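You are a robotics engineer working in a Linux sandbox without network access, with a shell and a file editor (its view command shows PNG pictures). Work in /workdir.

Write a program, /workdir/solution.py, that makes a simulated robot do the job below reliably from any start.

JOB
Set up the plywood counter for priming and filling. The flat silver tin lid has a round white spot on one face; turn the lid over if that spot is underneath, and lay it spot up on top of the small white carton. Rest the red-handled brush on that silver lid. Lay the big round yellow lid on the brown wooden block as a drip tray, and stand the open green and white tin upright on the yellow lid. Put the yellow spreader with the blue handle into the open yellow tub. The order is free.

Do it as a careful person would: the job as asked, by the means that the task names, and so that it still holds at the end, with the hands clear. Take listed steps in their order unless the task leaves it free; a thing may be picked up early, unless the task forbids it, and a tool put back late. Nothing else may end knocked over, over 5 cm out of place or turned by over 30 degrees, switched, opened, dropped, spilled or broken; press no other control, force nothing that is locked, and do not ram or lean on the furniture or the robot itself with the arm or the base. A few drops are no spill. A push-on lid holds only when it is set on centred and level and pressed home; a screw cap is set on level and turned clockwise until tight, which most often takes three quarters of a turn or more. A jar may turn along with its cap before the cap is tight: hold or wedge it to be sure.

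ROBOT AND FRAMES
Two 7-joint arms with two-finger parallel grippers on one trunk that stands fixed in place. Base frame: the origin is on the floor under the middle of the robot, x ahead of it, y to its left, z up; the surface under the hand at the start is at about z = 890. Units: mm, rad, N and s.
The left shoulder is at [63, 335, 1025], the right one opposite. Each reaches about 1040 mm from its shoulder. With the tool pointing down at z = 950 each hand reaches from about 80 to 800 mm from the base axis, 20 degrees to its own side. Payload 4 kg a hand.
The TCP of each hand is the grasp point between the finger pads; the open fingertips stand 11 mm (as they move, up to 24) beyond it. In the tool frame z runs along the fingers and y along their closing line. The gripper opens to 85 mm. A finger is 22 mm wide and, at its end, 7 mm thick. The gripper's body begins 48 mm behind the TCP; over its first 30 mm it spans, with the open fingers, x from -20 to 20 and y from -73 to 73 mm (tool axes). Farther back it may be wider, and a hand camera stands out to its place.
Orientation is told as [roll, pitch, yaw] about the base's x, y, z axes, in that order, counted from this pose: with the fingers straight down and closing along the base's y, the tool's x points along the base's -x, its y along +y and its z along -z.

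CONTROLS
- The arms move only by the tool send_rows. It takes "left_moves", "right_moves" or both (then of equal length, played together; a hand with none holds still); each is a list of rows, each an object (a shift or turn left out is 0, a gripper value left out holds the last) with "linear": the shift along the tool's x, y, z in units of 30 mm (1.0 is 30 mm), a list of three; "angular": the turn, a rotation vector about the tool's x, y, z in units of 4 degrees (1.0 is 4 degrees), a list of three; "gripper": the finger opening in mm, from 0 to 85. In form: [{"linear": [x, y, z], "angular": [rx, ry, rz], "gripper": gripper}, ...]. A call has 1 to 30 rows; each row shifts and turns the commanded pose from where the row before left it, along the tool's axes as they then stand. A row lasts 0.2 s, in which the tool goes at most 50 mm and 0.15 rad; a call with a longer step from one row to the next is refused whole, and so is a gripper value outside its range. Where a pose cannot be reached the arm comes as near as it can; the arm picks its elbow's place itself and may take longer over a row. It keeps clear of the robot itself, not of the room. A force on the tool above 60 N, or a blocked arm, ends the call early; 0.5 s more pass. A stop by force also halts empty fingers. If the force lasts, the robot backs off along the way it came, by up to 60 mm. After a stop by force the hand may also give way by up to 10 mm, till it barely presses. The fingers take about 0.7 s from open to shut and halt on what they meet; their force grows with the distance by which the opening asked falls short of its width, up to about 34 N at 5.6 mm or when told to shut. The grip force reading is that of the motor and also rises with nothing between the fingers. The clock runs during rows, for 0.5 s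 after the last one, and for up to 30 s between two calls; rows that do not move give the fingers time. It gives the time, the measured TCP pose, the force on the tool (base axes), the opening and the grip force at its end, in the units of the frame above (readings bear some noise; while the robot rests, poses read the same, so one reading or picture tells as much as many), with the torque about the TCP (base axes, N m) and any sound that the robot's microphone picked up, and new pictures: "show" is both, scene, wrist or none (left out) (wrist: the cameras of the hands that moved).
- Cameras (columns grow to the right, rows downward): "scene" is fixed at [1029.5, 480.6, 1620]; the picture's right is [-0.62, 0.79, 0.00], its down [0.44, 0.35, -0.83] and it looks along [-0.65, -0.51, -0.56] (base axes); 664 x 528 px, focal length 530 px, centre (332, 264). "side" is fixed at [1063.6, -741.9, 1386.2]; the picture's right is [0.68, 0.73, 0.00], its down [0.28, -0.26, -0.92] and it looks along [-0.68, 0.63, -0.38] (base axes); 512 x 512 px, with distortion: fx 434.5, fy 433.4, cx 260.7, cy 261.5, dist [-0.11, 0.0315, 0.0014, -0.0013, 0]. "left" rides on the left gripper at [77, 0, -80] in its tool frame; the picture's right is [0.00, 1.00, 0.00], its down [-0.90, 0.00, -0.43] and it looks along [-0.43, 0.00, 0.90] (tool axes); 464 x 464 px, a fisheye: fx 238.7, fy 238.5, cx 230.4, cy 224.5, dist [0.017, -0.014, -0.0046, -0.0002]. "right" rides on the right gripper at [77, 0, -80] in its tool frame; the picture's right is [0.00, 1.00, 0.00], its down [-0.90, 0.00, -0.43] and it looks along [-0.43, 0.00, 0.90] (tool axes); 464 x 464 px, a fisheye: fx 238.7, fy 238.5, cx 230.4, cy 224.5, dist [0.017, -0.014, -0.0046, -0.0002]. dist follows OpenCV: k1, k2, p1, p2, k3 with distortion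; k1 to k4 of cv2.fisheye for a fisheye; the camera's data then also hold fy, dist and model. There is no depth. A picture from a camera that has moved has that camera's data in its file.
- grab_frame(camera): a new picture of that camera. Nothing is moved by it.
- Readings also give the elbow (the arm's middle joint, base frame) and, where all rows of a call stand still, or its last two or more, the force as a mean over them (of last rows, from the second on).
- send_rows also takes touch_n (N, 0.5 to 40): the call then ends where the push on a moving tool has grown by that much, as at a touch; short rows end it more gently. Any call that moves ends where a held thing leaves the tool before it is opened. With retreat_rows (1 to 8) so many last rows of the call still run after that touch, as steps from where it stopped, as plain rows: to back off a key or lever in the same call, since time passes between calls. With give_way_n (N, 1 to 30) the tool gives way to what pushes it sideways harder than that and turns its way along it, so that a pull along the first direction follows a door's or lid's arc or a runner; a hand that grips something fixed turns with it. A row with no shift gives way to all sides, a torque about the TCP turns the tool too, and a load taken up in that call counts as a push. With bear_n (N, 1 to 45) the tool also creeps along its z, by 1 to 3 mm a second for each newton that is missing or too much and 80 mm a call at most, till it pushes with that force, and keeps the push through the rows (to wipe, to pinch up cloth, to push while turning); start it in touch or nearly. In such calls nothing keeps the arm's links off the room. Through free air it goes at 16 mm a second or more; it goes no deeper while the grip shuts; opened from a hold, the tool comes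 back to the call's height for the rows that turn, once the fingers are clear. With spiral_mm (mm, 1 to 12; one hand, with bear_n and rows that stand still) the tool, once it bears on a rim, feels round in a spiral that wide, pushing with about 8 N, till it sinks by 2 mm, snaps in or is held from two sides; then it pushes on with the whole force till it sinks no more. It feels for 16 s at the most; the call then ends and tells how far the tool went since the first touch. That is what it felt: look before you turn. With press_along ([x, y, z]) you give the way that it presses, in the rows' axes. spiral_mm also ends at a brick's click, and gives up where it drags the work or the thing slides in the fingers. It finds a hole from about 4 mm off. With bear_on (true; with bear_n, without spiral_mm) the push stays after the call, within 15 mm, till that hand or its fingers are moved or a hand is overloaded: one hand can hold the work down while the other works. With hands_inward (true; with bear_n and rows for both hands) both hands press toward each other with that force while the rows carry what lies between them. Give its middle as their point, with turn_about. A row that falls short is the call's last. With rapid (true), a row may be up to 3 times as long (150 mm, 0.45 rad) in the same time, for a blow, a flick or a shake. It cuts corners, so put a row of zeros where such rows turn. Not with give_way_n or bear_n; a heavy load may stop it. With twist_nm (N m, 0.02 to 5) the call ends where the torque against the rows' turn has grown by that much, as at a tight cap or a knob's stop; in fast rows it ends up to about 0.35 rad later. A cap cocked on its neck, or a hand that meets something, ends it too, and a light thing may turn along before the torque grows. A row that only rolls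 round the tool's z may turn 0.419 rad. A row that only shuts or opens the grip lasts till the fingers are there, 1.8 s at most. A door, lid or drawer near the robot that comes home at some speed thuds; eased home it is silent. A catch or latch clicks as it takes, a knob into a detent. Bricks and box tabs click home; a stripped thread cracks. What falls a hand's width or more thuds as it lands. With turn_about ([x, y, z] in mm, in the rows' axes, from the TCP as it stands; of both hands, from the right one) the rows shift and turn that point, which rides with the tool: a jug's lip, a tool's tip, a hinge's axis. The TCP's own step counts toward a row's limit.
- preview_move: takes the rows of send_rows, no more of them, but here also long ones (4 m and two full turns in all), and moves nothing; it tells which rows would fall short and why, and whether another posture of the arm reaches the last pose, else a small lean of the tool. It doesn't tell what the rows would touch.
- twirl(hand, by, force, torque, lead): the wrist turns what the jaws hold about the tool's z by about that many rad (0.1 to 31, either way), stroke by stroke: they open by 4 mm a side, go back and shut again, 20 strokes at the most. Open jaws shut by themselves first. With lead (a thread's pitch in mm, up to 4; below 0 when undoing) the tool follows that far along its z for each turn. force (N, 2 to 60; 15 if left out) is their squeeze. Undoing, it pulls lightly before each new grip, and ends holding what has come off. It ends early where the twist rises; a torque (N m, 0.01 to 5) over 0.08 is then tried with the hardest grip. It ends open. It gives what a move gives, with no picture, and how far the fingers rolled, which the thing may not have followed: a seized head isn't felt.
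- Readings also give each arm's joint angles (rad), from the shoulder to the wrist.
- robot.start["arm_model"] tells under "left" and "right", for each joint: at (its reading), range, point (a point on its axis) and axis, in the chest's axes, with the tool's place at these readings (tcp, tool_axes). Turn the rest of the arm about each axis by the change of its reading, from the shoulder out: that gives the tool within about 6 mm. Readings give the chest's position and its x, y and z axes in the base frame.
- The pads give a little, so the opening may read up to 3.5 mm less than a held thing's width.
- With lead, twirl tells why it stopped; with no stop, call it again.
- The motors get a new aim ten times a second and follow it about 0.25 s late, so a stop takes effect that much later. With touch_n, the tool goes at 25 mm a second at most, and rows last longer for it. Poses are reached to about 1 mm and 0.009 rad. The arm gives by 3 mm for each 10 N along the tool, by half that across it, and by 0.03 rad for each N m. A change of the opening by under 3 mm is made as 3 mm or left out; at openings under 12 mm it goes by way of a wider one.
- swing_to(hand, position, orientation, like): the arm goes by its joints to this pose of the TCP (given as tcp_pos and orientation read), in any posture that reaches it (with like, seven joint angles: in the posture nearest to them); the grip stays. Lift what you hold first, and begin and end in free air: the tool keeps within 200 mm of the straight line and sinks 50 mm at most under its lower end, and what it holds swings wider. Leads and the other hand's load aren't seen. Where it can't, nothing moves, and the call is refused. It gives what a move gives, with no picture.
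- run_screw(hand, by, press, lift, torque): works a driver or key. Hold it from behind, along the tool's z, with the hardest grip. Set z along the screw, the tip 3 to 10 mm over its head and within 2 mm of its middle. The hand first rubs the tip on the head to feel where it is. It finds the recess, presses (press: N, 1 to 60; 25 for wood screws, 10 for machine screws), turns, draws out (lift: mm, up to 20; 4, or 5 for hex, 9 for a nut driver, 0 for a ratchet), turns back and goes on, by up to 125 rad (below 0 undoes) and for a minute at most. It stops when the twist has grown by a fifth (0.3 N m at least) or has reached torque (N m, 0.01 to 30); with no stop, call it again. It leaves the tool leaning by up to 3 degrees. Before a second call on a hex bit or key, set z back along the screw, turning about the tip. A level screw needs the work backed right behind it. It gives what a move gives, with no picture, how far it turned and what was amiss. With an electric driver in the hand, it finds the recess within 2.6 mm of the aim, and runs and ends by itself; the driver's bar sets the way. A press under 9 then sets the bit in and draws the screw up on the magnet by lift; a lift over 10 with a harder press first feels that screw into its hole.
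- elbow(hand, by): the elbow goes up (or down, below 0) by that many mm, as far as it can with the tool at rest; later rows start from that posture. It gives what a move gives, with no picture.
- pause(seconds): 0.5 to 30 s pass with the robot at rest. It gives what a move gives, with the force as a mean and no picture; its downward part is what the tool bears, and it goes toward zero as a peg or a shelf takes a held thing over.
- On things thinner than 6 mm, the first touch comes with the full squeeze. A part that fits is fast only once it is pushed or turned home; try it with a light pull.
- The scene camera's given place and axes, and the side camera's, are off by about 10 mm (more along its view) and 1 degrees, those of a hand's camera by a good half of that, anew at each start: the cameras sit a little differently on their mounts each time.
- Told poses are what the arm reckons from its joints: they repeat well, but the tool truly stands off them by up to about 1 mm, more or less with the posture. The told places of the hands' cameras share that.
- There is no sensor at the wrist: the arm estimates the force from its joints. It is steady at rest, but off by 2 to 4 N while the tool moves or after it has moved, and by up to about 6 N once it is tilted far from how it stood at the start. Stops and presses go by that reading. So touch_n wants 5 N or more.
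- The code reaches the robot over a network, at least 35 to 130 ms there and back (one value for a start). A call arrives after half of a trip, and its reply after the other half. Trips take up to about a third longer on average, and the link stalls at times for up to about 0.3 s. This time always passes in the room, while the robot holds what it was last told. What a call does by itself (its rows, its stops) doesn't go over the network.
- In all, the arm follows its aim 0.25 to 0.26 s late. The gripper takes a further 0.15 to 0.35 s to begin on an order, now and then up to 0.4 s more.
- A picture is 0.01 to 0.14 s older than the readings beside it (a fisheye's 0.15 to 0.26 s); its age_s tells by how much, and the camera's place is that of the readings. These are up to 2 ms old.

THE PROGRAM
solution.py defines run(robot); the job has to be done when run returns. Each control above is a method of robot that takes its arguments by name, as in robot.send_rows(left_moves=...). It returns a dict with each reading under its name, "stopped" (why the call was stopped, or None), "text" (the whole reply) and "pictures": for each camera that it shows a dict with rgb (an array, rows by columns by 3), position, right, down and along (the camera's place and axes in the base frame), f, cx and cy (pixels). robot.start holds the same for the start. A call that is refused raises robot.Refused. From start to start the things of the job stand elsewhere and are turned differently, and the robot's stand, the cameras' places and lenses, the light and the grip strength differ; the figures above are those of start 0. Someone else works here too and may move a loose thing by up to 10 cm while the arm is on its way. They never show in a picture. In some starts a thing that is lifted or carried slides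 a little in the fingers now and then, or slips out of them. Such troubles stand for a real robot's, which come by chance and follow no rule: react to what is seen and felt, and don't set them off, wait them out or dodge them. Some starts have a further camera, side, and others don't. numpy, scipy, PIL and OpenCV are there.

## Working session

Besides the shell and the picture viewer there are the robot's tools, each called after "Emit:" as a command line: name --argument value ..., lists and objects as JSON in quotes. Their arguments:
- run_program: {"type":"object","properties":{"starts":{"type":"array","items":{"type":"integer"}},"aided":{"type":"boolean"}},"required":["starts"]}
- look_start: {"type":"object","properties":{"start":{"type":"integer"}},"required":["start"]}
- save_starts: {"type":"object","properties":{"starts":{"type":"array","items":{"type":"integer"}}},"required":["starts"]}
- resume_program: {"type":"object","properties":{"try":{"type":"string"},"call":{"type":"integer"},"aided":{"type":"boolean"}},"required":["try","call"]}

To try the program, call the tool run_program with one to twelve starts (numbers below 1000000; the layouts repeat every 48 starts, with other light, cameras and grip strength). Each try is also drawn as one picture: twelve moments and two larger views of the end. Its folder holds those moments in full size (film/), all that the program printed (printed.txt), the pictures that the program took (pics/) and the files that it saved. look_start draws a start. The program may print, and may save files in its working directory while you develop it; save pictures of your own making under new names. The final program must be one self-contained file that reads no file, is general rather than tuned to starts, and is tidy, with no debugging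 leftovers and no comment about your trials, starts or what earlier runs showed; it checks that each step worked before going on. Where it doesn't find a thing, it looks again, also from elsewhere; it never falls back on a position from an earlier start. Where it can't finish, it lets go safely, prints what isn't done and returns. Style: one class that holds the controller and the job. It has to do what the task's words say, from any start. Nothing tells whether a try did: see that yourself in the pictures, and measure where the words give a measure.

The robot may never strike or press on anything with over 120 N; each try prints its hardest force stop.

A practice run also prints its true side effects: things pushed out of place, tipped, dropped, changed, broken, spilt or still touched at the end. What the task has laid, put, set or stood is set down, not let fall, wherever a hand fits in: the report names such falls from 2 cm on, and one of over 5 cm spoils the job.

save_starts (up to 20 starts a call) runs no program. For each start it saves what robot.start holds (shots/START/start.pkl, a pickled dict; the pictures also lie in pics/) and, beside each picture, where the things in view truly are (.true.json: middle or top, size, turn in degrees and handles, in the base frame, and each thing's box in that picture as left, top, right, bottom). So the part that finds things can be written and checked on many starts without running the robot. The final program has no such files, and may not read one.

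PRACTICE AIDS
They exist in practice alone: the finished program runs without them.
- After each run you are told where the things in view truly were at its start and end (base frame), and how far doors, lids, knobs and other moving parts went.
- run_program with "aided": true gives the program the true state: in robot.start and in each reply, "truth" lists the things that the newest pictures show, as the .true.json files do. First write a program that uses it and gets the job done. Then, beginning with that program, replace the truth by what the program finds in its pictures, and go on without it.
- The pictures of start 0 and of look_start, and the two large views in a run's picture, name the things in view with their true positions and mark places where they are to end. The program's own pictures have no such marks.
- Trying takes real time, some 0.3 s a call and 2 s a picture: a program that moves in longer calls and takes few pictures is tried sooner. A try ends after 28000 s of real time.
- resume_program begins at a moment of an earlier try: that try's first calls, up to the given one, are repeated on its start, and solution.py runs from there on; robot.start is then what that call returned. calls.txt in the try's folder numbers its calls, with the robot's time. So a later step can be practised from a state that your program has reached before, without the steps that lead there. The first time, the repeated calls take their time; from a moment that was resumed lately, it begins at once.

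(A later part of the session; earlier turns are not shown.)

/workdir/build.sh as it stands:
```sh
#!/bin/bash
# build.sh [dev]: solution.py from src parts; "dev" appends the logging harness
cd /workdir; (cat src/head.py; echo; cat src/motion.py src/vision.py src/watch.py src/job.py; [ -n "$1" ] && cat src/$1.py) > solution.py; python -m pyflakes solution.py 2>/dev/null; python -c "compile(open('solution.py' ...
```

```bash
cd /workdir && cat src/vision.py src/watch.py
```

```text
    # ---------------------------------------------------------------- pictures

    def make_view(self, camera, picture):
        """A picture with its camera's pose and lens, and a mask of what the robot leaves free."""
        axes = np.column_stack([picture[key] for key in ("right", "down", "along")])
        view = SimpleNamespace(
            camera=camera, frame=self.pose(picture["position"], axes), rgb=picture["rgb"],
            focal=np.array([picture["f"], picture.get("fy", picture["f"])]),
            centre=np.array([picture["cx"], picture["cy"]]),
            dist=picture.get("dist", np.zeros(5)), fisheye=picture.get("model") == "fisheye")
        lit = (cv2.blur(view.rgb, (9, 9)).max(2) > 10).astype(np.uint8)
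        view.free = cv2.erode(lit, np.ones((17, 17)))
        for hand in HANDS:
            balls = self.arm_balls(hand, self.joints(hand), self.tool(hand))
            local = self.apply(np.linalg.inv(self.eye(view)), balls[:, :3])
            sizes = view.focal[0] * (1.2 * balls[:, 3] + 6) / np.linalg.norm(local, axis=1)
            for pixel, size, depth in zip(self.project(view, balls[:, :3]), sizes, local[:, 2]):
                if depth > 20 and np.abs(pixel).max() < 2000:
                    cv2.circle(view.free, pixel.astype(int).tolist(), int(size), 0, -1)
        if camera in HANDS:
            palm = self.project(view, self.apply(self.tool(camera), np.array([[28.0, 0, -52]])))
            view.free[int(palm[0, 1]):] = 0
        return view

    def eye(self, view):
        return view.frame @ self.mounts[view.camera]

    def project(self, view, points):
        frame = self.eye(view)
        local = (points - frame[:3, 3]) @ frame[:3, :3]
        plane, k = local[..., :2] / np.maximum(local[..., 2:], 1e-3), view.dist
        square = (plane ** 2).sum(-1, keepdims=True) + 1e-12
        if view.fisheye:
            angle = np.arctan(np.sqrt(square))
            plane = plane * angle / np.sqrt(square) * np.polyval([*k[::-1], 1], angle ** 2)
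        else:
            skew = np.array([k[3], k[2]])
            plane = (plane * (np.polyval([k[4], k[1], k[0], 1], square) + 2 * plane @ skew[:, None])
                     + square * skew)
        return np.where(square < (6 if view.fisheye else 1.5), view.centre + view.focal * plane, -1e4)

    @staticmethod
    def sample(image, pixels, blend=cv2.INTER_NEAREST):
        spots = pixels.reshape(-1, pixels.shape[-2], 2).astype(np.float32)
        return cv2.remap(image, spots, None, blend).reshape(pixels.shape[:-1] + image.shape[2:])

    @staticmethod
    def grid(height, step=4.0):
        """Points on a level plane over the whole counter, with x along the first axis."""
        x, y = np.mgrid[80:1320:step, -660:620:step]
        return np.stack([x, y, np.full_like(x, height)], -1)

    @staticmethod
    def tones(view):
        """Log brightness and the two log colour ratios of each pixel."""
        logs = np.log(cv2.GaussianBlur(view.rgb.astype(np.float32), (0, 0), 1.0) + 8)
        return np.dstack([logs.mean(2), logs[..., 0] - logs[..., 1], logs[..., 1] - logs[..., 2]])

    def balance(self, views):
        """Takes the bare counter, which fills most of these views, as each camera's white."""
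        points = self.grid(TOP, 10.0)[30:90, 25:100]
        for camera in self.mounts:
            found = []
            for view in (view for view in views if view.camera == camera):
                pixels = self.project(view, points)
                found.append(self.sample(self.tones(view), pixels)[self.sample(view.free, pixels) > 0])
            found = np.vstack(found)
            usual = np.median(found, 0)
            self.white[camera] = np.median(found[np.abs(found - usual).max(1) < 0.15], 0)

    def develop(self, view):
        """Gives each pixel its share of each colour, and a shade in which edges show."""
        tones = self.tones(view) - self.white[view.camera]
        near = np.array([(np.hypot(tones[..., 1] - a, tones[..., 2] - b) + 1e-3) ** -3
                         for a, b in COLOURS.values()], np.float32)
        view.masks = dict(zip(COLOURS, near / near.sum(0)))
        pale, lit = view.masks["pale"], tones[..., 0] > -0.8
        cool = np.clip((-tones[..., 1] - tones[..., 2] - 0.018) / 0.032, 0, 1)
        view.masks.update(wood=pale * lit * (1 - cool), grey=pale * lit * cool, dark=pale * ~lit,
                          bare=pale * lit * np.maximum(1 - cool, tones[..., 0] > -0.25))
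        mix = np.array([[1, 1, 1], [2, -1, -1], [1, 1, -2]]) / np.array([[1], [3], [3]])
        linear = np.exp(tones @ mix)
        view.shades = (linear @ np.array([[0.33, 1.5, 0], [0.33, -1.5, 1.5], [0.33, 0, -1.5]])
                       ).astype(np.float32)
        return view

    def shows(self, view, pixels, colours):
        return sum(self.sample(view.masks[colour], pixels) for colour in colours.split())

    def hidden(self, view, points, skip):
        """Which points the robot, the picture's border or another thing hides from this view."""
        way = self.eye(view)[:3, 3] - points
        rays = points[..., None, :] + way[..., None, :] * np.geomspace(5, 330, 16)[:, None]
        solids = [self.solid(pose, SIZE[name], 0 if name in ROUND else None)
                  for name, pose in self.things.items() if name not in skip]
        return ((self.distance(rays, solids).min(-1) < 0)
                | (self.sample(view.free, self.project(view, points)) == 0))

    # ------------------------------------------------------------------ shapes

    def corners(self, shape):
        *outline, low, high = shape
        if len(outline) == 2:
            return np.vstack([self.ring(outline[0], low, 48), self.ring(outline[1], high, 48)])
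        return np.array([(x, side * half, z) for x, half in (outline[:2], outline[2:])
                         for side in (1, -1) for z in (low, high)], float)

    def silhouette(self, view, shape, pose, count=48):
        """Points round a part's outline in its own frame, their pixels and outward normals."""
        corners = self.corners(shape)
        local = self.apply(np.linalg.inv(self.eye(view)) @ pose, corners)
        plane = (local[:, :2] / np.maximum(local[:, 2:], 10)).astype(np.float32)
        hull = cv2.convexHull(plane, returnPoints=False)[:, 0]
        loop = corners[np.append(hull, hull[0])]
        run = np.append(0, np.cumsum(np.linalg.norm(np.diff(loop, axis=0), axis=1)))
        places = (np.arange(count) + 0.5) * run[-1] / count + np.array([[0], [-2], [2]])
        points = np.stack([np.interp(places, run, part, period=run[-1]) for part in loop.T], -1)
        pixels, before, after = self.project(view, self.apply(pose, points))
        normals = (after - before)[:, ::-1] * (1, -1)
        return points[0], pixels, normals / (np.linalg.norm(normals, axis=1, keepdims=True) + 1e-9)

    def edges(self, name, pose, view, reach):
        """Where a thing's outline really runs in a view, within reach pixels of where it should."""
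        found = []
        steps = np.arange(-reach - 3, reach + 3.1, 0.5)
        for colours, shape in PARTS[name]:
            points, pixels, normals = self.silhouette(view, shape, pose)
            lines = pixels[:, None] + steps[:, None] * normals[:, None]
            inward = ndimage.uniform_filter1d(self.shows(view, lines, colours), 5, 1)
            left, right = (self.sample(view.shades, lines + normals[:, None, ::-1] * side, cv2.INTER_LINEAR)
                           for side in ((1, -1), (-1, 1)))
            shades = (left + right) / 2
            slope = np.linalg.norm(shades[:, 8:-4] - shades[:, 4:-8], axis=2)
            slope = slope / (slope + 2 * np.linalg.norm((left - right)[:, 6:-6], axis=2) + 0.06)
            match = inward[:, 2:-10] * (0.35 + 0.65 * slope) - inward[:, 10:-2] * (0.35 - 0.35 * slope)
            best = np.argmax(match * (1 - 0.2 * (steps[6:-6] / reach) ** 2), 1)
            rows = np.arange(len(best))
            seen = (~self.hidden(view, self.apply(pose, points), [name])
                    & (self.sample(view.free, lines[:, [0, -1]]).min(1) > 0))
            if name == "counter":
                seen &= (points[:, 0] < 1) | (points[:, 1] > 439)
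            spacing = np.minimum(np.linalg.norm(pixels - np.roll(pixels, 1, 0), axis=1), 8) / 8
            found.append(np.column_stack([points, lines[rows, best + 6], normals,
                                          np.clip(match[rows, best], 0, 1), spacing])[seen])
        found = np.vstack(found)
        return SimpleNamespace(name=name, view=view, points=found[:, :3], pixels=found[:, 3:5],
                               normals=found[:, 5:7], match=found[:, 7], weight=found[:, 8])

    def nudged(self, pose, change):
        """The pose moved by three shifts and three turns (degrees) along its own axes."""
        return pose @ self.pose(change[:3], Rotation.from_rotvec(change[3:], True).as_matrix())

    def fit(self, poses, views, play, calibrate=False, reaches=(9, 5, 3)):
        """Moves the things, and with calibrate the cameras too, until their outlines match."""
        names, cameras = list(poses), list(self.mounts) if calibrate else []
        scale = np.array([play] * len(names) + [
            np.array([5, 5, 7, 0.6, 0.6, 0.6]) * (1 if camera in HANDS else 2) for camera in cameras])
        values = np.zeros(scale.size)

        def placed(values):
            changes = values.reshape(-1, 6) * scale
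            for camera, change in zip(cameras, changes[len(names):]):
                self.mounts[camera] = self.nudged(np.eye(4), change)
            return {name: self.nudged(poses[name], change) for name, change in zip(names, changes)}

        def misses(values):
            now = placed(values)
            return np.concatenate([[]] + [
                ((self.project(edge.view, self.apply(now[edge.name], edge.points)) - edge.pixels)
                 * edge.normals).sum(1) for edge in edges])

        for reach in reaches:
            now = placed(values)
            edges = [self.edges(name, now[name], view, reach) for name in names for view in views]
            trust = np.concatenate([edge.weight * np.clip(edge.match - 0.25, 0, 1) for edge in edges])
            miss = misses(values)
            slopes = np.column_stack([(misses(values + step) - miss) / 1e-3
                                      for step in 1e-3 * np.eye(len(values))])
            change = np.zeros_like(values)
            for softness in (reach, reach / 2, reach / 3, reach / 3):
                weights = trust / (1 + ((miss + slopes @ change) / softness) ** 2)
                change = -np.linalg.solve(slopes.T * weights @ slopes + np.eye(len(values)),
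                                          slopes.T * weights @ miss + values)
            values = values + change
        return placed(values)

    def agreement(self, name, pose, views):
        """How well a thing's outline shows at this pose (0 to 1), and how much of it is in view."""
        edges = [self.edges(name, pose, view, 1.5) for view in views]
        seen = sum(edge.weight.sum() for edge in edges)
        return sum(edge.weight @ edge.match for edge in edges) / (seen + 1), seen

    # ----------------------------------------------------------------- finding

    def plan_view(self, views, height, colours):
        """For each point of a level plane, the share of the views in which it has one of these
        colours, and the edge that they agree on, as a complex number of twice its angle."""
        points, total, weights = self.grid(height), 0.0, 0.1
        for view in views:
            pixels, way = self.project(view, points), self.eye(view)[:3, 3] - points
            weight = self.sample(view.free, pixels) * np.clip(way[..., 2], 0, None) / np.linalg.norm(way, axis=-1)
            along, across = np.gradient(self.sample(view.shades, pixels, cv2.INTER_LINEAR), axis=(0, 1))
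            slope = (along + 1j * across) ** 2
            edge = slope.sum(-1) / (np.abs(slope).sum(-1) + 0.001)
            total = total + weight * np.array([self.shows(view, pixels, colours), edge.real, edge.imag])
            weights = weights + weight
        return (total / weights).astype(np.float32)

    def stencils(self, shape, heading):
        """Filters for a plan view: a part's top against a band round it, and its edges."""
        outline = self.corners(shape) @ self.turn("z", heading).T / 4 + 31
        inner = np.zeros((63, 63), np.uint8)
        cv2.fillConvexPoly(inner, cv2.convexHull((16 * outline[:, 1::-1]).astype(np.int32)), 1, shift=4)
        depth = ndimage.distance_transform_edt(inner) - ndimage.distance_transform_edt(1 - inner)
        plus, minus, rim = (depth > 0) & (depth < 7), (depth < 0) & (depth > -4), np.abs(depth) < 1.5
        along, across = np.gradient(ndimage.gaussian_filter(depth, 1.5))
        edge = rim * np.exp(2j * np.arctan2(across, along)) * 1.5 / rim.sum()
        return np.array([plus / plus.sum() - minus / minus.sum(), edge.real, edge.imag], np.float32)

    def guesses(self, name, views, height, count=4):
        """The likeliest free poses of a thing that lies level at this height."""
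        headings = [0] if name in ROUND else np.arange(0, 360 if len(PARTS[name]) > 1 else 180, 10)
        scores = 0.0
        for colours, shape in PARTS[name]:
            plan = self.plan_view(views, height + shape[-1], colours)
            scores += np.array([sum(map(cv2.filter2D, plan, [-1] * 3, self.stencils(shape, heading)))
                                for heading in headings])
        points, best = self.grid(height), scores.max(0)
        peaks = (best == ndimage.maximum_filter(best, 7)) & (best > 0.15) & self.on_counter(points, -5)
        order = np.argsort(-best[peaks])[:5 * count]
        poses = [self.flat(point, headings[turn]) for point, turn
                 in zip(points[peaks][order], scores.argmax(0)[peaks][order])]
        return [pose for pose in poses if self.room_for(name, pose) > -25][:count]

    def room_for(self, name, pose):
        """The gap between a thing at this pose and the others; below zero where they overlap."""
        middle = UP * SIZE[name][2] / 2
        corners = np.vstack([self.corners(shape) for _, shape in PARTS[name]]) - middle
        points = np.vstack([middle + share * corners for share in (0.2, 0.6, 1)])
        solids = [self.solid(self.things[other] @ self.flat(-100 * UP),
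                             np.add(SIZE[other], 100 * UP), 0 if other in ROUND else None)
                  for other in self.things if other != name and self.at(other)[2] < pose[2, 3] + 12
                  and (name in GRIP_AT or other not in GRIP_AT)]
        return self.distance(self.apply(pose, points), solids).min()

    def find_counter(self, views):
        """Finds the counter's near, left and right edges as steps in the share of warm colours."""
        points, warm = self.grid(TOP), self.plan_view(views, TOP, "wood brown yellow red")[0]
        x, y = points[:, 0, 0], points[0, :, 1]
        rise = ndimage.gaussian_filter1d(np.median(warm[:, np.abs(y) < 300], 1), 2, order=1)
        near = x[np.argmax(rise * (x < 600))]
        rise = ndimage.gaussian_filter1d(np.median(warm[(x > near) & (x < near + 800)], 0), 2, order=1)
        left, right = y[np.argmin(rise * (y > 200))], y[np.argmax(rise * (y < -200))]
        pose = self.fit({"counter": self.flat((near, left - 440, TOP))}, views,
                        (20, 20, 0.1, 0.01, 0.01, 3))["counter"]
        self.counter = SimpleNamespace(frame=pose @ self.flat((0, 440, 0)), span=left - right)

    def on_counter(self, points, margin):
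        local = (points - self.counter.frame[:3, 3]) @ self.counter.frame[:3, :3]
        return ((self.inside(points) > margin) & (local[..., 0] < DEPTH - margin)
                & (-local[..., 1] < self.counter.span - margin))

    def find_clutter(self, views):
        """Boxes round whatever else covers the counter in all views."""
        heights = np.array([12, 45, 90, 150, 220, 300, 400])
        points = np.array([self.grid(TOP + height, 10.0) for height in heights[:-1]])
        bare = seen = 0.0
        for view in views:
            free = view.free.copy()
            for name, pose in self.things.items():
                for _, shape in PARTS[name]:
                    outline = self.silhouette(view, shape, pose)[1]
                    outline = outline[outline[:, 0] > -1e3].astype(np.int32)
                    if len(outline):
                        cv2.fillConvexPoly(free, cv2.convexHull(outline), 0)
            pixels = self.project(view, points)
            weight = self.sample(cv2.erode(free, np.ones((7, 7))), pixels)
            bare, seen = bare + weight * self.shows(view, pixels, "bare"), seen + weight
        filled = np.logical_and.accumulate(bare <= 0.25 * seen) & (seen[0] > 3)
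        tops = heights[filled.sum(0)] * self.on_counter(points[0], 15)
        labels, count = ndimage.label(ndimage.binary_opening(tops > heights[0], np.ones((3, 3))))
        self.clutter = []
        for cells in (labels == label + 1 for label in range(count)):
            middle, size, heading = cv2.minAreaRect(points[0, cells, :2].astype(np.float32))
            size = (size[0] / 2 + 10, size[1] / 2 + 10, np.percentile(tops[cells], 70))
            self.clutter.append(self.solid(self.flat((*middle, TOP), heading), size))

    # ---------------------------------------------------------------- watching

    def snap(self, cameras):
        """New views from these cameras, taken at rest."""
        self.command("pause", seconds=0.5)
        return [self.make_view(camera, self.robot.grab_frame(camera=camera)["pictures"][camera])
                for camera in cameras]

    def usual_poses(self, name, views):
        """Poses at which a thing may lie: on the counter, on its goal, or a lid aslant."""
        guesses = self.guesses(name, views, TOP)
        for pose in guesses:
            yield 0.0, self.fit({name: pose}, views, LEVEL)[name]
        for pose in self.guesses_on(name, views, GOAL.get(name)):
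            yield 0.0 if name in self.handled else -0.1, self.fit({name: pose}, views, LEVEL)[name]
        if name == "silver lid":
            for pose in guesses[:2] + self.guesses(name, views, TOP + 25, 2):
                for heading in range(0, 360, 60):
                    aslant = self.pose((*pose[:2, 3], TOP + 20), self.aim(heading, -70, 0))
                    yield -0.055, self.fit({name: aslant}, views, LOOSE, reaches=(9, 7, 5, 3))[name]

    def fallen_poses(self, name, views):
        """Poses at which a thing may have landed, on or against the other things."""
        guesses = self.guesses(name, views, TOP + 12, 2)
        for base in ("block", "yellow lid", "carton") + (("tin",) if name in GRIP_AT else ()):
            guesses += self.guesses_on(name, views, base)
        for pose in guesses:
            yield -0.055, self.fit({name: pose}, views, LOOSE, reaches=(12, 9, 7, 5, 3))[name]

    def guesses_on(self, name, views, base):
        if base not in self.things or base in (name, "tub"):
            return []
        top = self.top_of(base)
        return [pose for pose in self.guesses(name, views, top[2])
                if np.linalg.norm(pose[:3, 3] - top) < SIZE[base][0] + 30][:2]

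    def locate(self, name, views, search=False):
        """Updates a thing's pose from the views. False if they show that it has gone."""
        rated = [(0.33 if name in self.things else 0.38, None)]
        if name in self.things:
            known = self.things[name]
            pose = self.fit({name: known}, views, LOOSE if self.tilt(name) > 5 else LEVEL)[name]
            (score, seen), (before, _) = (self.agreement(name, each, views) for each in (pose, known))
            if seen < 12:
                score, pose = 0.45, known
            elif score < before + min(np.linalg.norm((pose - known)[:3, 3]) / 100, 0.06) - 0.02:
                score, pose = before, known
            if (score >= 0.45 and not search) or (score > 0.15 and self.covered(name)):
                self.things[name] = pose
                return True
            rated.append((score + 0.06, pose))
        for poses in (self.usual_poses, self.fallen_poses):
            for bonus, pose in poses(name, views):
                if self.room_for(name, pose) > -12 and self.on_counter(pose[:3, 3], 0):
                    score, seen = self.agreement(name, pose, views)
                    rated.append((bonus + score * (seen + 1) / (seen + 8), pose))
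            score, pose = max(rated, key=lambda pair: pair[0])
            if score > 0.48 or name not in self.handled:
                break
        if pose is not None:
            self.things[name] = pose
        return pose is not None

    def locate_load(self, hand, views):
        """Follows how far the held thing has slid and turned between the pads."""
        load, tool = self.held[hand], self.tool(hand)
        pose = self.fit({load.name: tool @ load.hold}, views, (15, 15, 10, 6, 6, 6))[load.name]
        if self.agreement(load.name, pose, views)[0] > 0.4:
            hold = np.linalg.inv(tool) @ pose
            twist = Rotation.from_matrix(hold[:3, :3] @ load.hold[:3, :3].T).as_rotvec(True)[1]
            twist *= load.name in GRIP_AT and abs(twist) > 8
            load.hold = self.pose((hold[0, 3], load.hold[1, 3], hold[2, 3]),
                                  self.turn("y", twist) @ load.hold[:3, :3])
        self.things[load.name] = tool @ load.hold

    def look(self):
        """Updates all things from one picture of each camera. Returns those that have gone."""
        self.views = [self.develop(view) for view in self.snap(self.mounts)]
        carried = [load.name for load in self.held.values() if load]
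        for hand in HANDS:
            if self.held[hand]:
                self.locate_load(hand, self.views)
        gone = [name for name in SIZE if name in self.things and name not in carried
                and not self.locate(name, self.views)]
        if self.rests_on("silver lid", "carton", 50) and self.sees_spot():
            self.spot_up = True
        return gone

    def lookout(self, hand, place, shift=(0, 0, 0)):
        position, heading, dip, roll = place
        side = 1 if hand == "left" else -1
        return self.pose(np.add(position, shift) * (1, side, 1), self.aim(side * heading, dip, roll))

    def visit(self, hand, pose):
        self.jaws(hand, 85)
        plan = self.choose(hand, [(0, [pose], None)], 85)
        return plan is not None and self.travel(plan)

    def parked(self, hand):
        return self.miss(hand, self.lookout(hand, LOOKOUTS[-1])) < 30

    def park(self, hand):
        if not self.parked(hand):
            self.visit(hand, self.lookout(hand, LOOKOUTS[-1]))
        self.rest[hand] = self.joints(hand), self.tool(hand)

    def survey(self, shift):
        """Looks over the counter from several places and finds all things anew."""
        views = []
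        for hand in sorted(HANDS, key=self.parked):
            for place in LOOKOUTS:
                self.visit(hand, self.lookout(hand, place, shift))
                views += self.snap([hand])
            self.park(hand)
        views += self.snap([camera for camera in self.mounts if camera not in HANDS])
        first = self.counter is None
        if first:
            self.balance(views)
        self.views = [self.develop(view) for view in views]
        if first:
            self.find_counter(views)
        for name in SIZE:
            if not self.locate(name, views, search=True):
                self.things.pop(name, None)
            if first and self.things and name in ("yellow lid", "carton"):
                self.things = self.fit(self.things, views, LEVEL, True, (16, 12, 8, 5, 3))
                self.find_counter(views)
        self.find_clutter(views)
        if "silver lid" in self.things and self.distance(self.at("silver lid"), self.clutter) < 25:
            del self.things["silver lid"]
            self.find_clutter(views)
        spot = self.sees_spot()
        self.spot_up = self.spot_up if spot is None else spot

    def search(self):
        """Surveys the counter, and again from other places while something is newly missing."""
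        for shift in ((0, 0, 0), (70, -40, -40), (-40, 70, 40)):
            self.survey(shift)
            if set(SIZE) - set(self.things) <= self.missing:
                break
        self.missing = set(SIZE) - set(self.things)

    def sees_spot(self):
        """Whether any view shows the spot's edge on the silver lid. None if none could tell."""
        if "silver lid" not in self.things or self.covered("silver lid"):
            return None
        points = self.apply(self.things["silver lid"], np.array(
            [self.ring(radius, SIZE["silver lid"][2], 16) for radius in (4, 12, 27, 35)]))
        steps = []
        for view in self.views:
            seen = ~self.hidden(view, points, ["silver lid"]).any(0)
            pixels = self.project(view, points)
            if seen.sum() > 7 and cv2.contourArea(pixels[1].astype(np.float32)) > 15:
                shade = np.log(self.sample(view.shades, pixels, cv2.INTER_LINEAR)[:, seen, 0])
                inner, edge, outer = np.diff(shade, axis=0)
                steps.append(abs(np.median(edge)) - np.median(np.abs(inner + outer)))
        self.spot_log = steps
        return bool(max(steps) > 0.12) if steps else None
```

```bash
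cd /workdir && cat src/dev.py lg.sh rp.py; ls runs/023_start219 runs/023_start219/film; ./lg.sh runs/023_start219 25 75 220; cat v/all.txt | cut -c1-260
```

```text
# ------------------------------------------------------------------ dev harness (not in the final file)
import pickle,time
NAMES={'primer tin lid':'silver lid','downlight box':'carton','filler tub lid':'yellow lid','oak worktop offcut':'block','primer tin':'tin','plastic spreader':'spreader','yellow filler tub':'tub','paint brush':'brush'}
class Tap:
    def __init__(s,robot): s.r=robot; s.start=robot.start; s.Refused=robot.Refused; s.n=0; s.truth={}; s.log=open('log.txt','w')
    def __getattr__(s,name):
        def call(**a):
            try: o=getattr(s.r,name)(**a)
            except s.Refused as e: s.n+=1; print('REFUSED',name,str(e)[:150]); print(s.n,'REFUSED',name,e,file=s.log); raise
            s.n+=1
            for t in o.get('truth') or []:
                if t['name'] in NAMES: s.truth[NAMES[t['name']]]=t
            if name=='grab_frame': s.pic=s.n
            elif name!='pause':
                h=a.get('hand') or [k[:-6] for k in a if k.endswith('_moves')][0]
                print(s.n,'%.0f'%o['t'],h[0],name[:5],[k for k in a if k.endswith('_n')],o[h+'_tcp_pos'],'F',o[h+'_contact_force'],'w',o[h+'_width'],'q',np.round(o[h+'_joint angles'],2).tolist(),'dq %.2f'%np.abs(np.array(a['like'])-o[h+'_joint angles']).max() if 'like' in a else '',(o['stopped'] or '')[:120],o.get('sound') or '',file=s.log,flush=True)
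                if o['stopped'] and 'touch_n' not in a: print('STOP',s.n,o['stopped'][:100])
            return o
        return call
class Dev(CounterJob):
    def __init__(s,r): super().__init__(r); s.rec=[]; s.shots=[]
    def say(s,*a): print(s.robot.n,*a,file=s.robot.log,flush=True)
    def make_view(s,c,p):
        s.shots.append((c,{**p,'rgb':cv2.imencode('.png',p['rgb'])[1]},{k:v for k,v in s.now.items() if k not in('pictures','truth','text')})); return super().make_view(c,p)
    def state(s): return pickle.dumps({k:getattr(s,k) for k in ('held','rest','things','clutter','counter','mounts','white','spot_up','missing','handled','fallen')})
    def watched(s,kind,f,*a):
        s.shots=[]; s.robot.truth={}; before=s.state(); old=dict(s.things); r=f(*a); T=dict(s.robot.truth); out=[]; bad=[]
        s.rec.append(dict(kind=kind,n=s.robot.n,before=before,after=s.state(),shots=s.shots,truth=T))
        for n,p in s.things.items():
            c=s.apply(p,np.array([[0,0,16.5 if n=='yellow lid' else SIZE[n][2]/2]]))[0]
            e=np.linalg.norm(c-T[n]['centre']) if n in T else -1
            if n in old and np.linalg.norm((p-old[n])[:3,3])>25 and not any(l and l.name==n for l in s.held.values()): bad.append('%s moved %d'%(n,np.linalg.norm((p-old[n])[:3,3])))
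            out.append('%s(%d,%d,%d)%.2f/%d e%.0f'%(n[:3],*p[:3,3],*s.agreement(n,p,s.views),e))
            if e>8 and not (n=='spreader' and s.done(n)): bad.append('%s err %.0f'%(n,e))
        s.say(kind,' '.join(out),'spot',s.spot_up,np.round(getattr(s,'spot_log',[]),2).tolist(),'gone',r,'truth',[(n[:3],t['centre'],t['tilt']) for n,t in T.items() if n in GOAL])
        if bad or r: print('[%d'%s.robot.n,kind,*bad,'gone %s]'%r if r else ']',end=' ')
        return r
    def look(s): return s.watched('look',super().look)
    def survey(s,shift): print('|',end=' '); return s.watched('survey',super().survey,shift)
    def act(s,a,f,n,p):
        d=np.degrees(np.arcsin(-p.poses[1][2,2])); s.say('ACT',a,n,p.hand,p.cost,d); k=s.robot.n; r=f(n,p)
        print('%s%s-%s%d@%d%s%s'%(a,n[:2],p.hand[0],round(d),k,'ASIDE' if a=='P' and p.note.aside else '','' if r else '!FAIL'),end=' '); return r
    def slide(s,n,p): return s.act('s',super().slide,n,p)
    def pick(s,n,p): return s.act('G',super().pick,n,p)
    def place(s,n,p): return s.act('P',super().place,n,p)
    def go_to(s,p):
        r=super().go_to(p)
        if not r: print('NOROUTE@%d'%s.robot.n if s.still_holds(p.hand) else 'LOST@%d'%s.robot.n,end=' ')
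        return r
    def next_step(s,n):
        r=super().next_step(n)
        if r[2] is None: print('NOPLAN-%s-%s@%d'%(r[0].__name__,r[1][:2],s.robot.n),end=' ')
        return r
def run(robot):
    j=Dev(Tap(robot)); t=time.process_time()
    try: j.work()
    finally: pickle.dump((robot.start['arm_model'],j.rec),open('rec.pkl','wb')); print('cpu %.0f'%(time.process_time()-t))
#!/bin/bash
# lg.sh rundir from to [width]
awk -v a=$2 -v b=$3 '$1>=a && $1<=b' /workdir/runs/$1/log.txt | sed -E 's/ q \[[^]]*\]//; s/\.0([],])/\1/g; s/, /,/g; s/ \[\] / /' | cut -c1-${4:-420}
"""replay helpers for dev runs: load(rundir) -> list of records; restore(rec) -> job with state before, views"""
from off import *
import pickle,glob,sys
def load(d): return pickle.load(open(glob.glob('/workdir/runs/%s/rec.pkl'%d)[0],'rb'))
def restore(model,r,when='before'):
    j=M.CounterJob(SimpleNamespace(start={**r['shots'][0][2],'arm_model':model,'pictures':{}},Refused=ValueError))
    j.__dict__.update(pickle.loads(r[when])); V=[]
    if not j.white: j.white=pickle.loads(r['after'])['white']
    for c,p,now in r['shots']:
        j.now=now; V.append(j.develop(j.make_view(c,{**p,'rgb':cv2.imdecode(p['rgb'],1)})))
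    j.views=V; return j,V
def get(d,n,when='before'):
    model,R=load(d); r=min(R,key=lambda r:abs(r['n']-n)); return (*restore(model,r,when),r)
def crop(j,v,c,half,poses,size=300):
    p=j.project(v,np.array([c],float))[0]; d=np.linalg.norm(j.eye(v)[:3,3]-c); h=int(np.clip(half*v.focal[0]/d,20,230)); z=2
    im=np.pad(draw(j,v,poses,z=z),((900,900),(900,900),(0,0))); x,y=(np.clip(p,-200,860)*z+900).astype(int)
    return cv2.resize(im[y-z*h:y+z*h,x-z*h:x+z*h],(size,size),interpolation=cv2.INTER_AREA)
if __name__=='__main__':   # rp.py out-cols half  dir:n:name ...
    ims=[]
    for a in sys.argv[3:]:
        d,n,name=a.split(':'); j,V,r=get(d,int(n),'after'); name=[k for k in M.SIZE if k.startswith(name)][0]
        c=np.array(r['truth'][name]['centre']) if name in r['truth'] else j.at(name)
        ims+=[crop(j,v,c,float(sys.argv[2]),{name:j.things[name]} if name in j.things else {}) for v in (V if len(V)<6 else [V[k] for k in (1,2,6,8)])]
    sheet(ims,int(sys.argv[1]))
runs/023_start219:
calls.txt
film
film.png
log.txt
pics
printed.txt
rec.pkl
solution.py

runs/023_start219/film:
00_0s.png
01_59s.png
02_89s.png
03_150s.png
04_193s.png
05_292s.png
06_382s.png
07_493s.png
08_559s.png
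09_676s.png
10_773s.png
11_851s.png
 0 | sye-l0.5/90 Gye-r4.5/0 Pye-r4.3/14 Gti-l0.5/89 Pti-l1.8/90 Gsp-r2.0/79 Psp-r4.4/44 ssi-r2.2/90 ssi-r2.3/62 Gsi-l1.2/19 Psi-l3.0/20 Gbr-l1.3/58 Pbr-l3.1/58 | n147 l21 47s
 2 | sye-r0.4/90 Gye-r2.4/19 Pye-r2.9/14 Gti-l1.2/70 Pti-l0.3/70 Gsp-r10.0/58 Psp-r12.1/58ASIDE Gsp-r0.3/79 Psp-r3.5/44 ssi-l1.3/90 Gsi-l2.4/0 Psi-l3.3/13 Gbr-r0.6/70 Pbr-r3.3/70 | n138 l22 31s
 4 | ssi-r1.3/90 sye-l0.5/90 Gye-l5.1/45 Pye-l2.3/14 Gti-l1.3/69 Pti-l0.3/70 Gsp-r1.1/90 Psp-r3.4/55 ssi-l2.5/74 Gsi-l1.5/19 Psi-l3.5/13 Gbr-r0.8/79 Pbr-r3.5/79 | n125 l21 34s
 8 | sye-r0.4/90 Gye-r3.3/19 Pye-r2.6/14 Gti-l2.2/58 Pti-l1.6/58 Gsp-r1.2/90 Psp-r3.6/55 ssi-l5.6/49 ssi-l4.5/40 Gsi-l1.9/0 Psi-l3.1/13 Gbr-l2.1/45 Pbr-l2.2/45 | n125 l21 60s
11 | sye-r0.4/90 Gye-r2.6/19 Pye-r2.1/14 Gti-l0.5/79 Pti-l3.0/79 Gsp-r13.7/45 Psp-r13.2/45ASIDE Gsp-r0.2/79 Psp-r3.3/44 ssi-r1.8/74 Gsi-r2.7/19 Psi-r2.7/13 Gbr-l1.3/45 Pbr-l2.6/45 | n141 l22 143s
13 | sye-r0.4/90 Gye-l3.9/19 <load len5 top1124> Pye-l4.1/14 Gti-l3.4/44 Pti-l0.9/45 Gsp-r12.3/79 Psp-r12.2/79ASIDE Gsp-r0.9/90 Psp-r3.1/55 ssi-r3.1/62 ssi-r1.5/62 ssi-r1.3/90 Gsi-l2.9/32 Psi-l2.4/13 Gbr-r0.9/58 Pbr-r2.6/58 | n172 l26 91s
15 | sye-r0.4/90 Gye-l3.8/19 Pye-l4.6/21 Gti-l4.6/35 Pti-l2.8/35 ssp-r2.9/40 Gsp-r0.8/79 Psp-r3.7/44 ssi-l1.4/90 Gsi-l1.7/19 Psi-l2.3/13 Gbr-r0.8/58 Pbr-r3.4/58 | n137 l21 67s
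19 | sye-l0.5/90 Gye-r3.5/19 Pye-r2.9/14 Gti-l3.2/57 Pti-l4.2/58 Gsp-r0.8/70 Psp-r3.6/75 ssi-l1.3/90 Gsi-l3.2/32 Psi-l3.2/13 Gbr-l1.1/70 Pbr-l2.9/70 | n141 l19 44s
24 | sye-r0.4/90 Gye-l2.8/19 Pye-l3.7/14 Gti-l4.5/35 Pti-l2.8/35 Gsp-r10.1/70 Psp-r12.4/70ASIDE Gsp-r0.1/79 Psp-r3.6/44 ssi-l1.7/74 Gsi-l1.9/19 Psi-l2.9/13 Gbr-r0.7/58 Pbr-r2.6/58 | n130 l22 53s
29 | sye-r0.4/90 Gye-r1.8/19 Pye-r2.7/14 Gti-l2.1/58 Pti-l1.3/58 Gsp-l10.3/58 Psp-l12.4/58ASIDE Gsp-r1.0/90 Psp-r3.5/55 ssi-l1.3/90 Gsi-l1.9/19 Psi-l2.9/13 Gbr-r0.5/79 Pbr-r3.4/79 | n136 l22 40s
31 | sye-r0.4/90 Gye-r2.7/19 Pye-r2.9/14 Gti-l3.6/45 Pti-l1.8/45 Gsp-r12.7/45 Psp-r12.5/45ASIDE Gsp-r0.3/90 Psp-r3.2/55 ssi-r1.3/90 Gsi-l2.3/32 Psi-l2.7/13 Gbr-r0.7/70 Pbr-r3.0/70 | n135 l22 40s
33 | sye-r0.4/90 Gye-r1.8/19 Pye-r3.5/7 Gti-l1.2/69 Pti-l3.4/70 Gsp-r10.2/58 Psp-r12.3/58ASIDE Gsp-r0.3/79 Psp-r3.3/44 ssi-l1.3/90 Gsi-l1.4/19 Psi-l2.5/13 Gbr-r0.6/70 Pbr-r3.3/70 | n134 l22 31s
36 | sye-r0.4/90 Gye-r2.4/19 Pye-r3.0/14 Gti-l2.7/58 Pti-l0.5/58 Gsp-r11.7/45 Psp-r12.5/45ASIDE Gsp-r0.2/79 Psp-r3.4/44 ssi-l1.5/74 Gsi-l1.6/19 Psi-l2.7/13 Gbr-l0.7/70 Pbr-l2.0/70 | n153 l22 71s
39 | sye-r0.4/90 Gye-r2.4/19 Pye-r3.6/14 Gti-l2.8/57 Pti-l3.7/58 Gsp-r0.8/79 Psp-r3.1/64 ssi-l2.0/90 ssi-l0.9/90 Gsi-l1.7/19 <load len7 top1159> Psi-l2.6/13 Gbr-r1.6/58 Pbr-r3.4/58 | n148 l21 41s
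44 | sye-r0.4/90 Gye-r2.4/19 Pye-r3.2/14 Gti-l3.7/44 Pti-l2.4/45 Gsp-r11.0/58 Psp-r12.5/58ASIDE Gsp-r0.2/79 Psp-r3.2/44 ssi-l1.3/90 Gsi-l1.5/19 Psi-l2.8/13 Gbr-r0.9/58 Pbr-r3.5/58 | n141 l22 73s
46 | sye-r0.4/90 Gye-r2.7/19 Pye-r2.2/14 Gti-l3.7/45 Pti-l0.9/45 Gsp-r2.5/79 Psp-r3.5/64 ssi-l1.3/90 Gsi-l1.4/19 Psi-l3.3/13 Gbr-r0.5/79 Pbr-r3.3/79 | n110 l19 23s
 1 | sye-r0.4/90 Gye-r3.3/19 Pye-r3.2/14 Gti-l2.1/58 Pti-l0.6/58 Gsp-r1.0/79 Psp-r3.7/64 ssi-l1.3/90 ssi-l0.9/90 Gsi-l1.5/19 Psi-l2.5/13 Gbr-r1.5/70 Pbr-r3.7/70 | n112 l21 35s
 3 | sye-r0.4/90 Gye-r3.3/19 Pye-r3.1/14 Gti-l1.2/69 Pti-l0.3/70 Gsp-r1.5/79 Psp-r3.4/44 ssi-l1.3/90 Gsi-l1.7/19 Psi-l2.9/13 Gbr-r0.5/70 Pbr-r2.8/70 | n108 l19 27s
 7 | sye-r0.4/90 Gye-r1.9/19 Pye-r2.7/14 Gti-l2.2/57 Pti-l0.6/58 Gsp-r0.9/79 Psp-r3.3/64 ssi-l1.3/90 Gsi-r1.7/19 Psi-r2.1/13 Gbr-l1.0/58 Pbr-l2.6/58 | n137 l19 24s
 9 | sye-r0.4/90 Gye-r3.4/19 Pye-r3.6/14 Gti-l0.5/79 Pti-l1.8/79 Gsp-r10.3/58 Psp-r12.2/58ASIDE Gsp-r1.1/79 Psp-r3.2/44 ssi-l1.6/74 Gsi-l1.5/19 Psi-l2.6/13 Gbr-r0.5/70 Pbr-r2.8/70 | n136 l22 39s
12 | sye-r0.4/90 Gye-r2.8/19 Pye-r3.0/14 Gti-l3.7/44 Pti-l1.0/45 Gsp-r4.3/70 Psp-r3.5/75 ssi-l1.3/90 Gsi-l1.6/19 Psi-l3.4/13 Gbr-r0.5/70 Pbr-r2.7/70 | n120 l19 26s
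14 | sye-r0.4/90 Gye-r3.3/19 Pye-r3.4/21 Gti-l2.1/57 Pti-l1.9/58 Gsp-r0.5/90 Psp-r2.9/55 ssi-l1.3/90 Gsi-l1.5/19 <load len5 top1122> Psi-l3.3/13 Gbr-r0.5/70 Pbr-r2.8/70 | n115 l19 152s
17 | sye-r0.4/90 sye-l0.6/90 Gye-l0.6/0 Pye-l2.2/14 Gti-l0.5/89 Pti-l3.1/90 Gsp-r0.7/90 Psp-r3.2/55 ssi-l2.6/62 Gsi-l1.3/19 Psi-l3.5/13 Gbr-l1.2/58 Pbr-l2.7/58 | n124 l21 62s
22 | sye-r0.4/90 Gye-l2.5/19 Pye-l3.4/7 Gti-l2.0/57 Pti-l0.3/58 Gsp-r10.2/58 Psp-r12.0/58ASIDE Gsp-r0.2/79 Psp-r3.7/44 Gsi-l1.4/19 <load len7 top1174> Psi-l2.2/13 Gbr-l1.2/58 Pbr-l2.1/58 | n128 l20 48s
27 | ssi-r4.4/49 sye-r0.3/90 Gye-l4.8/32 Pye-l4.7/21 Gti-l3.4/44 Pti-l1.4/45 Gsp-r4.4/79 Psp-r3.6/64 ssi-r4.2/74 ssi-r1.1/90 Gsi-l2.9/32 Psi-l2.3/13 Gbr-r0.5/70 Pbr-r3.6/70 | n151 l23 65s
30 | sye-r0.4/90 Gye-r3.3/19 Pye-r3.1/14 Gti-l1.1/70 Pti-l3.0/70 Gsp-r0.8/79 Psp-r3.2/64 ssi-l1.5/90 Gsi-l1.6/19 Psi-l2.1/13 Gbr-r0.5/70 Pbr-r3.4/70 | n107 l19 45s
32 | sye-r0.4/90 Gye-r2.7/19 Pye-r2.1/14 Gti-l2.1/58 Pti-l0.5/58 Gsp-r0.9/79 Psp-r3.5/44 ssi-l1.4/90 Gsi-l1.4/19 Psi-l2.2/13 Gbr-l1.3/58 Pbr-l2.5/58 | n115 l19 30s
34 | sye-r0.4/90 Gye-r6.8/19 <load len5 top1127> Pye-r8.1/14 Gti-l4.9/34 Pti-l3.4/35 Gsp-r11.4/45 Psp-r12.3/45ASIDE Gsp-r0.4/79 Psp-r3.7/44 ssi-r1.7/62 ssi-r1.4/74 Gsi-l1.7/19 Psi-l2.6/13 Gbr-r1.2/45 Pbr-r3.6/45 | n148 l24 62s
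37 | sye-r0.4/90 Gye-r1.9/19 Pye-r2.7/14 Gti-l4.4/45 Pti-l1.3/45 Gsp-r0.5/79 Psp-r3.3/44 ssi-l1.4/90 Gsi-l1.6/19 Psi-l2.3/13 Gbr-l2.8/45 Pbr-l2.0/45 | n116 l19 27s
43 | sye-r0.6/90 Gye-l4.6/0 <LAXload len9 top1495> Pye-l4.5/14 Gti-l0.9/80 Pti-l3.5/79 Gsp-r2.0/79 Psp-r4.1/44 ssi-l1.5/74 Gsi-l1.5/19 Psi-l3.7/13 Gbr-l1.3/58 Pbr-l2.4/58 | n143 l19 110s
45 | sye-r0.4/90 Gye-r3.5/19 Pye-r2.8/14 Gti-l0.5/89 Pti-l1.1/90 Gsp-r3.3/90 Psp-r3.5/55 ssi-l1.5/90 Gsi-l1.6/19 Psi-l2.2/13 Gbr-r1.0/70 Pbr-r2.8/70 | n127 l19 42s
47 | sye-r0.4/90 Gye-r4.3/32 Pye-r3.4/21 Gti-l2.1/57 Pti-l1.5/58 Gsp-r0.8/79 Psp-r3.1/64 ssi-l1.2/90 Gsi-l1.6/19 Psi-l2.8/13 Gbr-r0.9/58 Pbr-r2.5/58 | n106 l19 63sawk: fatal: cannot open file `/workdir/runs/runs/023_start219/log.txt' for reading: No such file or directory
```

```bash
cd /workdir && ./lg.sh 023_start219 20 75 520; cat runs/023_start219/printed.txt | cut -c1-1500
```

```text
21 35 r swing [378.6,-363.7,1288.5] F [-0.3,-1.4,0.9] w 85.3 dq 0.01  
22 36 r swing [329.5,-399.6,1239.3] F [-1.6,-2,0.6] w 85.3 dq 0.01  
27 survey tub(633,-339,890)0.65/255 e2 blo(898,65,889)0.74/246 e3 yel(462,-49,889)0.80/273 e2 tin(730,261,889)0.69/308 e1 car(632,40,890)0.60/248 e2 sil(765,27,907)0.70/149 e2 spr(813,-166,889)0.66/181 e2 bru(427,-321,889)0.65/189 e3 spot False [-0.03999999910593033,-0,-0.009999999776482582,-0,-0.10000000149011612,-0.009999999776482582,-0.009999999776482582,-0.009999999776482582,-0.019999999552965164,-0.05999999865889549] gone None truth [('sil',[766,28,911],163),('yel',[460,-50,906],0),('tin',[730,260,925],0),('sp
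28 59 r send_ [329.9,-399.8,1239.7] F [-1.9,-2,1] w 0.0   
29 61 r swing [543.1,-174.2,1265.7] F [-2,-2.2,1.3] w 0.0 dq 0.04  
30 64 r swing [761.3,20.7,990.5] F [-3.5,-1.8,-0.4] w 0.0 dq 0.01  
35 look tub(633,-339,890)0.72/43 e2 blo(898,64,889)0.74/138 e2 yel(462,-50,889)0.74/71 e2 tin(731,260,889)0.66/199 e2 car(632,39,890)0.58/91 e3 sil(767,26,908)0.73/67 e3 spr(814,-167,889)0.67/38 e3 bru(427,-321,889)0.60/30 e3 spot False [-0.03999999910593033,-0,-0.009999999776482582,-0,-0.10000000149011612,-0.009999999776482582,-0.009999999776482582,-0.009999999776482582,-0.019999999552965164,-0.05999999865889549] gone truth [('sil',[766,28,911],163),('yel',[460,-50,906],0),('tin',[730,260,925],0),('spr',[812,-167,
35 ACT s silver lid right 4.631919843647927 49.999999999999986
36 67 r send_ [763.2,19.2,952.2] F [-1,-1.2,0.5] w 0.0   
37 70 r send_ ['touch_n'] [763.5,18.4,924.6] F [-3.6,-2.1,4] w 0.0   
38 71 r send_ [763,18.4,971.6] F [-2.4,-1.9,-1.7] w 0.0   
39 73 r send_ [763.2,18.5,972.5] F [-1.8,-1.1,0.2] w 85.3   
42 77 r swing [479.8,-200.5,1239.6] F [-0.6,0.4,-1] w 85.3 dq 0.02  
45 83 r swing [620.6,-229.9,1239.9] F [-1.3,-0.6,1.1] w 85.3 dq 0.04  
48 87 r swing [387.3,-357.1,1293.1] F [0.4,-0.1,0.3] w 85.3 dq 0.02  
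49 89 r swing [329.5,-399.7,1240.4] F [-1,-0.7,1] w 85.3 dq 0.01  
54 94 l swing [438.2,219.3,1262.5] F [-2,-1.2,-0.3] w 85.3 dq 0.01  
55 96 l swing [479.9,200.3,1240.3] F [-1.6,-0.7,0.4] w 85.3 dq 0.00  
58 102 l swing [620.2,229.8,1240.7] F [0.5,-1.7,0.1] w 85.3 dq 0.02  
61 106 l swing [379.3,364.5,1287.8] F [-0.4,-1.7,0.8] w 85.3 dq 0.02  
62 108 l swing [329.4,400.2,1239.5] F [0.4,1.6,1.4] w 85.3 dq 0.01  
67 survey tub(633,-340,890)0.64/222 e2 blo(899,64,889)0.72/335 e6 yel(462,-49,889)0.79/237 e2 tin(731,260,889)0.68/382 e2 car(632,39,890)0.58/261 e2 sil(1119,-350,890)0.45/57 e518 spr(814,-167,889)0.68/167 e2 bru(427,-321,889)0.65/155 e3 spot True [-0.019999999552965164,-0.009999999776482582,0,-0.09000000357627869,0.8399999737739563] gone None truth [('sil',[766,28,895],180),('yel',[460,-50,906],0),('tin',[730,260,925],0),('spr',[812,-167,898],0),('bru',[425,-321,896],1)]
68 128 r send_ [329.9,-399.8,1240.4] F [-0.8,-1.7,0.3] w 60.0   
69 131 r swing [580.1,-559.1,1465.5] F [-1.8,-3.5,4.8] w 60.0 dq 0.08  
70 134 r swing [730.8,-375.8,1636.4] F [-2.7,-4.8,7.5] w 60.0 dq 0.03  
71 137 r swing [845.5,-143.6,1477.7] F [-2.6,-4.4,5.7] w 60.0 dq 0.01  
72 139 r swing [838.9,-111.6,1110.9] F [-1.4,-2.1,1.8] w 60.0 dq 0.02  
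73 141 r swing [764.4,-190.6,959.8] F [-0.9,0,0] w 60.3 dq 0.01  
| ssi-r50@35!FAIL | [67 survey silver lid moved 515 silver lid err 518 ] [78 look silver lid err 518 ] Gsp-r80@78 [94 look silver lid err 518 ] Psp-r65@94 [103 look silver lid err 518 ] NOPLAN-slide-si@103 | [135 survey silver lid err 518 ] [143 look silver lid err 518 ] sye-r90@143 [152 look silver lid err 518 ] [169 look silver lid err 518 ] Gye-l32@169 [187 look silver lid err 518 ] Pye-l21@187 [196 look silver lid err 518 ] [208 look silver lid err 518 ] Gti-l45@208 [223 look silver lid err 518 ] Pti-l45@223 [234 look silver lid err 518 ] NOPLAN-slide-si@234 | [264 survey silver lid err 519 ] NOPLAN-slide-si@264 | [293 survey silver lid err 519 ] NOPLAN-slide-si@293 | [322 survey silver lid err 519 ] NOPLAN-slide-si@322 | [351 survey silver lid err 518 ] NOPLAN-slide-si@351 | [380 survey silver lid err 518 ] NOPLAN-slide-si@380 | [409 survey silver lid err 519 ] NOPLAN-slide-si@409 | [438 survey silver lid err 519 ] NOPLAN-slide-si@438 | [467 survey silver lid err 520 ] Not done: the silver lid is not in its place at the carton.
Not done: the brush is not in its place at the silver lid.
cpu 255
```

View /workdir/runs/023_start219/film.png

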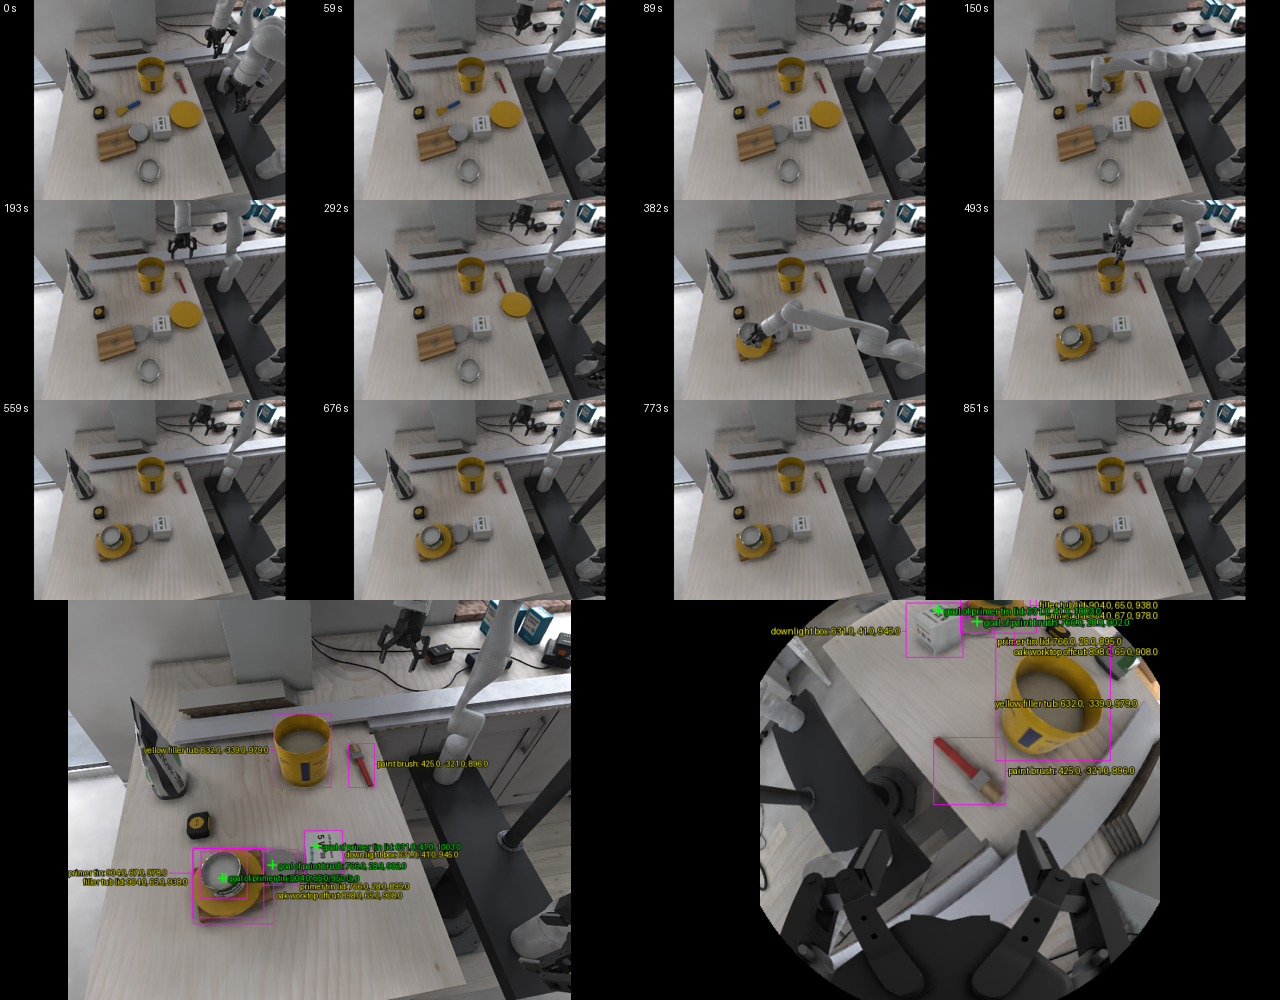

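```bash
cd /workdir && cat mkexp.sh src/exp_base.py e1.py; sed -n 28,42p runs/023_start219/calls.txt | cut -c1-200
```

```text
#!/bin/bash
# mkexp.sh file.py : solution.py = dev build + exp_base + file
cd /workdir; ./build.sh dev >/dev/null; cat src/exp_base.py $1 >> solution.py; python -c "compile(open('solution.py').read(),'s','exec')"

def resumed(robot,d,n,cls=Dev):
    model,R=pickle.load(open('/workdir/runs/%s/rec.pkl'%d,'rb')); r=max((r for r in R if r['n']<=n),key=lambda r:r['n'])
    t=Tap(robot); t.n=n; t.start={**r['shots'][0][2],**robot.start,'arm_model':model,'pictures':{}}
    j=cls(t); j.__dict__.update(pickle.loads(r['after'])); return j
def tr(j,name,cam='scene'):
    j.robot.grab_frame(camera=cam); t=j.robot.truth.get(name); return t and (t['centre'],t['tilt'],t['yaw'])
def run(robot):
    j=resumed(robot,'018_start171',125); h='left'; n='yellow lid'
    p=j.plan_place(h,n,j.held[h].hold,j.joints(h)); print(p.cost,[q[:3,3].round() for q in p.poses], j.tool(h)[:3,3], j.bearing(p.poses[1][:3,2]), j.bearing(j.tool(h)[:3,2]))
    j.go_to(p); j.place(n,p); j.look(); print(j.at(n)-j.at('block'))
28 58.7 s send_rows
29 61.3 s swing_to
30 64.3 s swing_to
31 65.4 s pause
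32 65.4 s grab_frame
33 65.5 s grab_frame
34 65.6 s grab_frame
35 65.7 s grab_frame
36 67.3 s send_rows
37 70.1 s send_rows
38 71.2 s send_rows
39 72.8 s send_rows
40 73.8 s pause
41 73.9 s grab_frame
42 77.2 s swing_to
```

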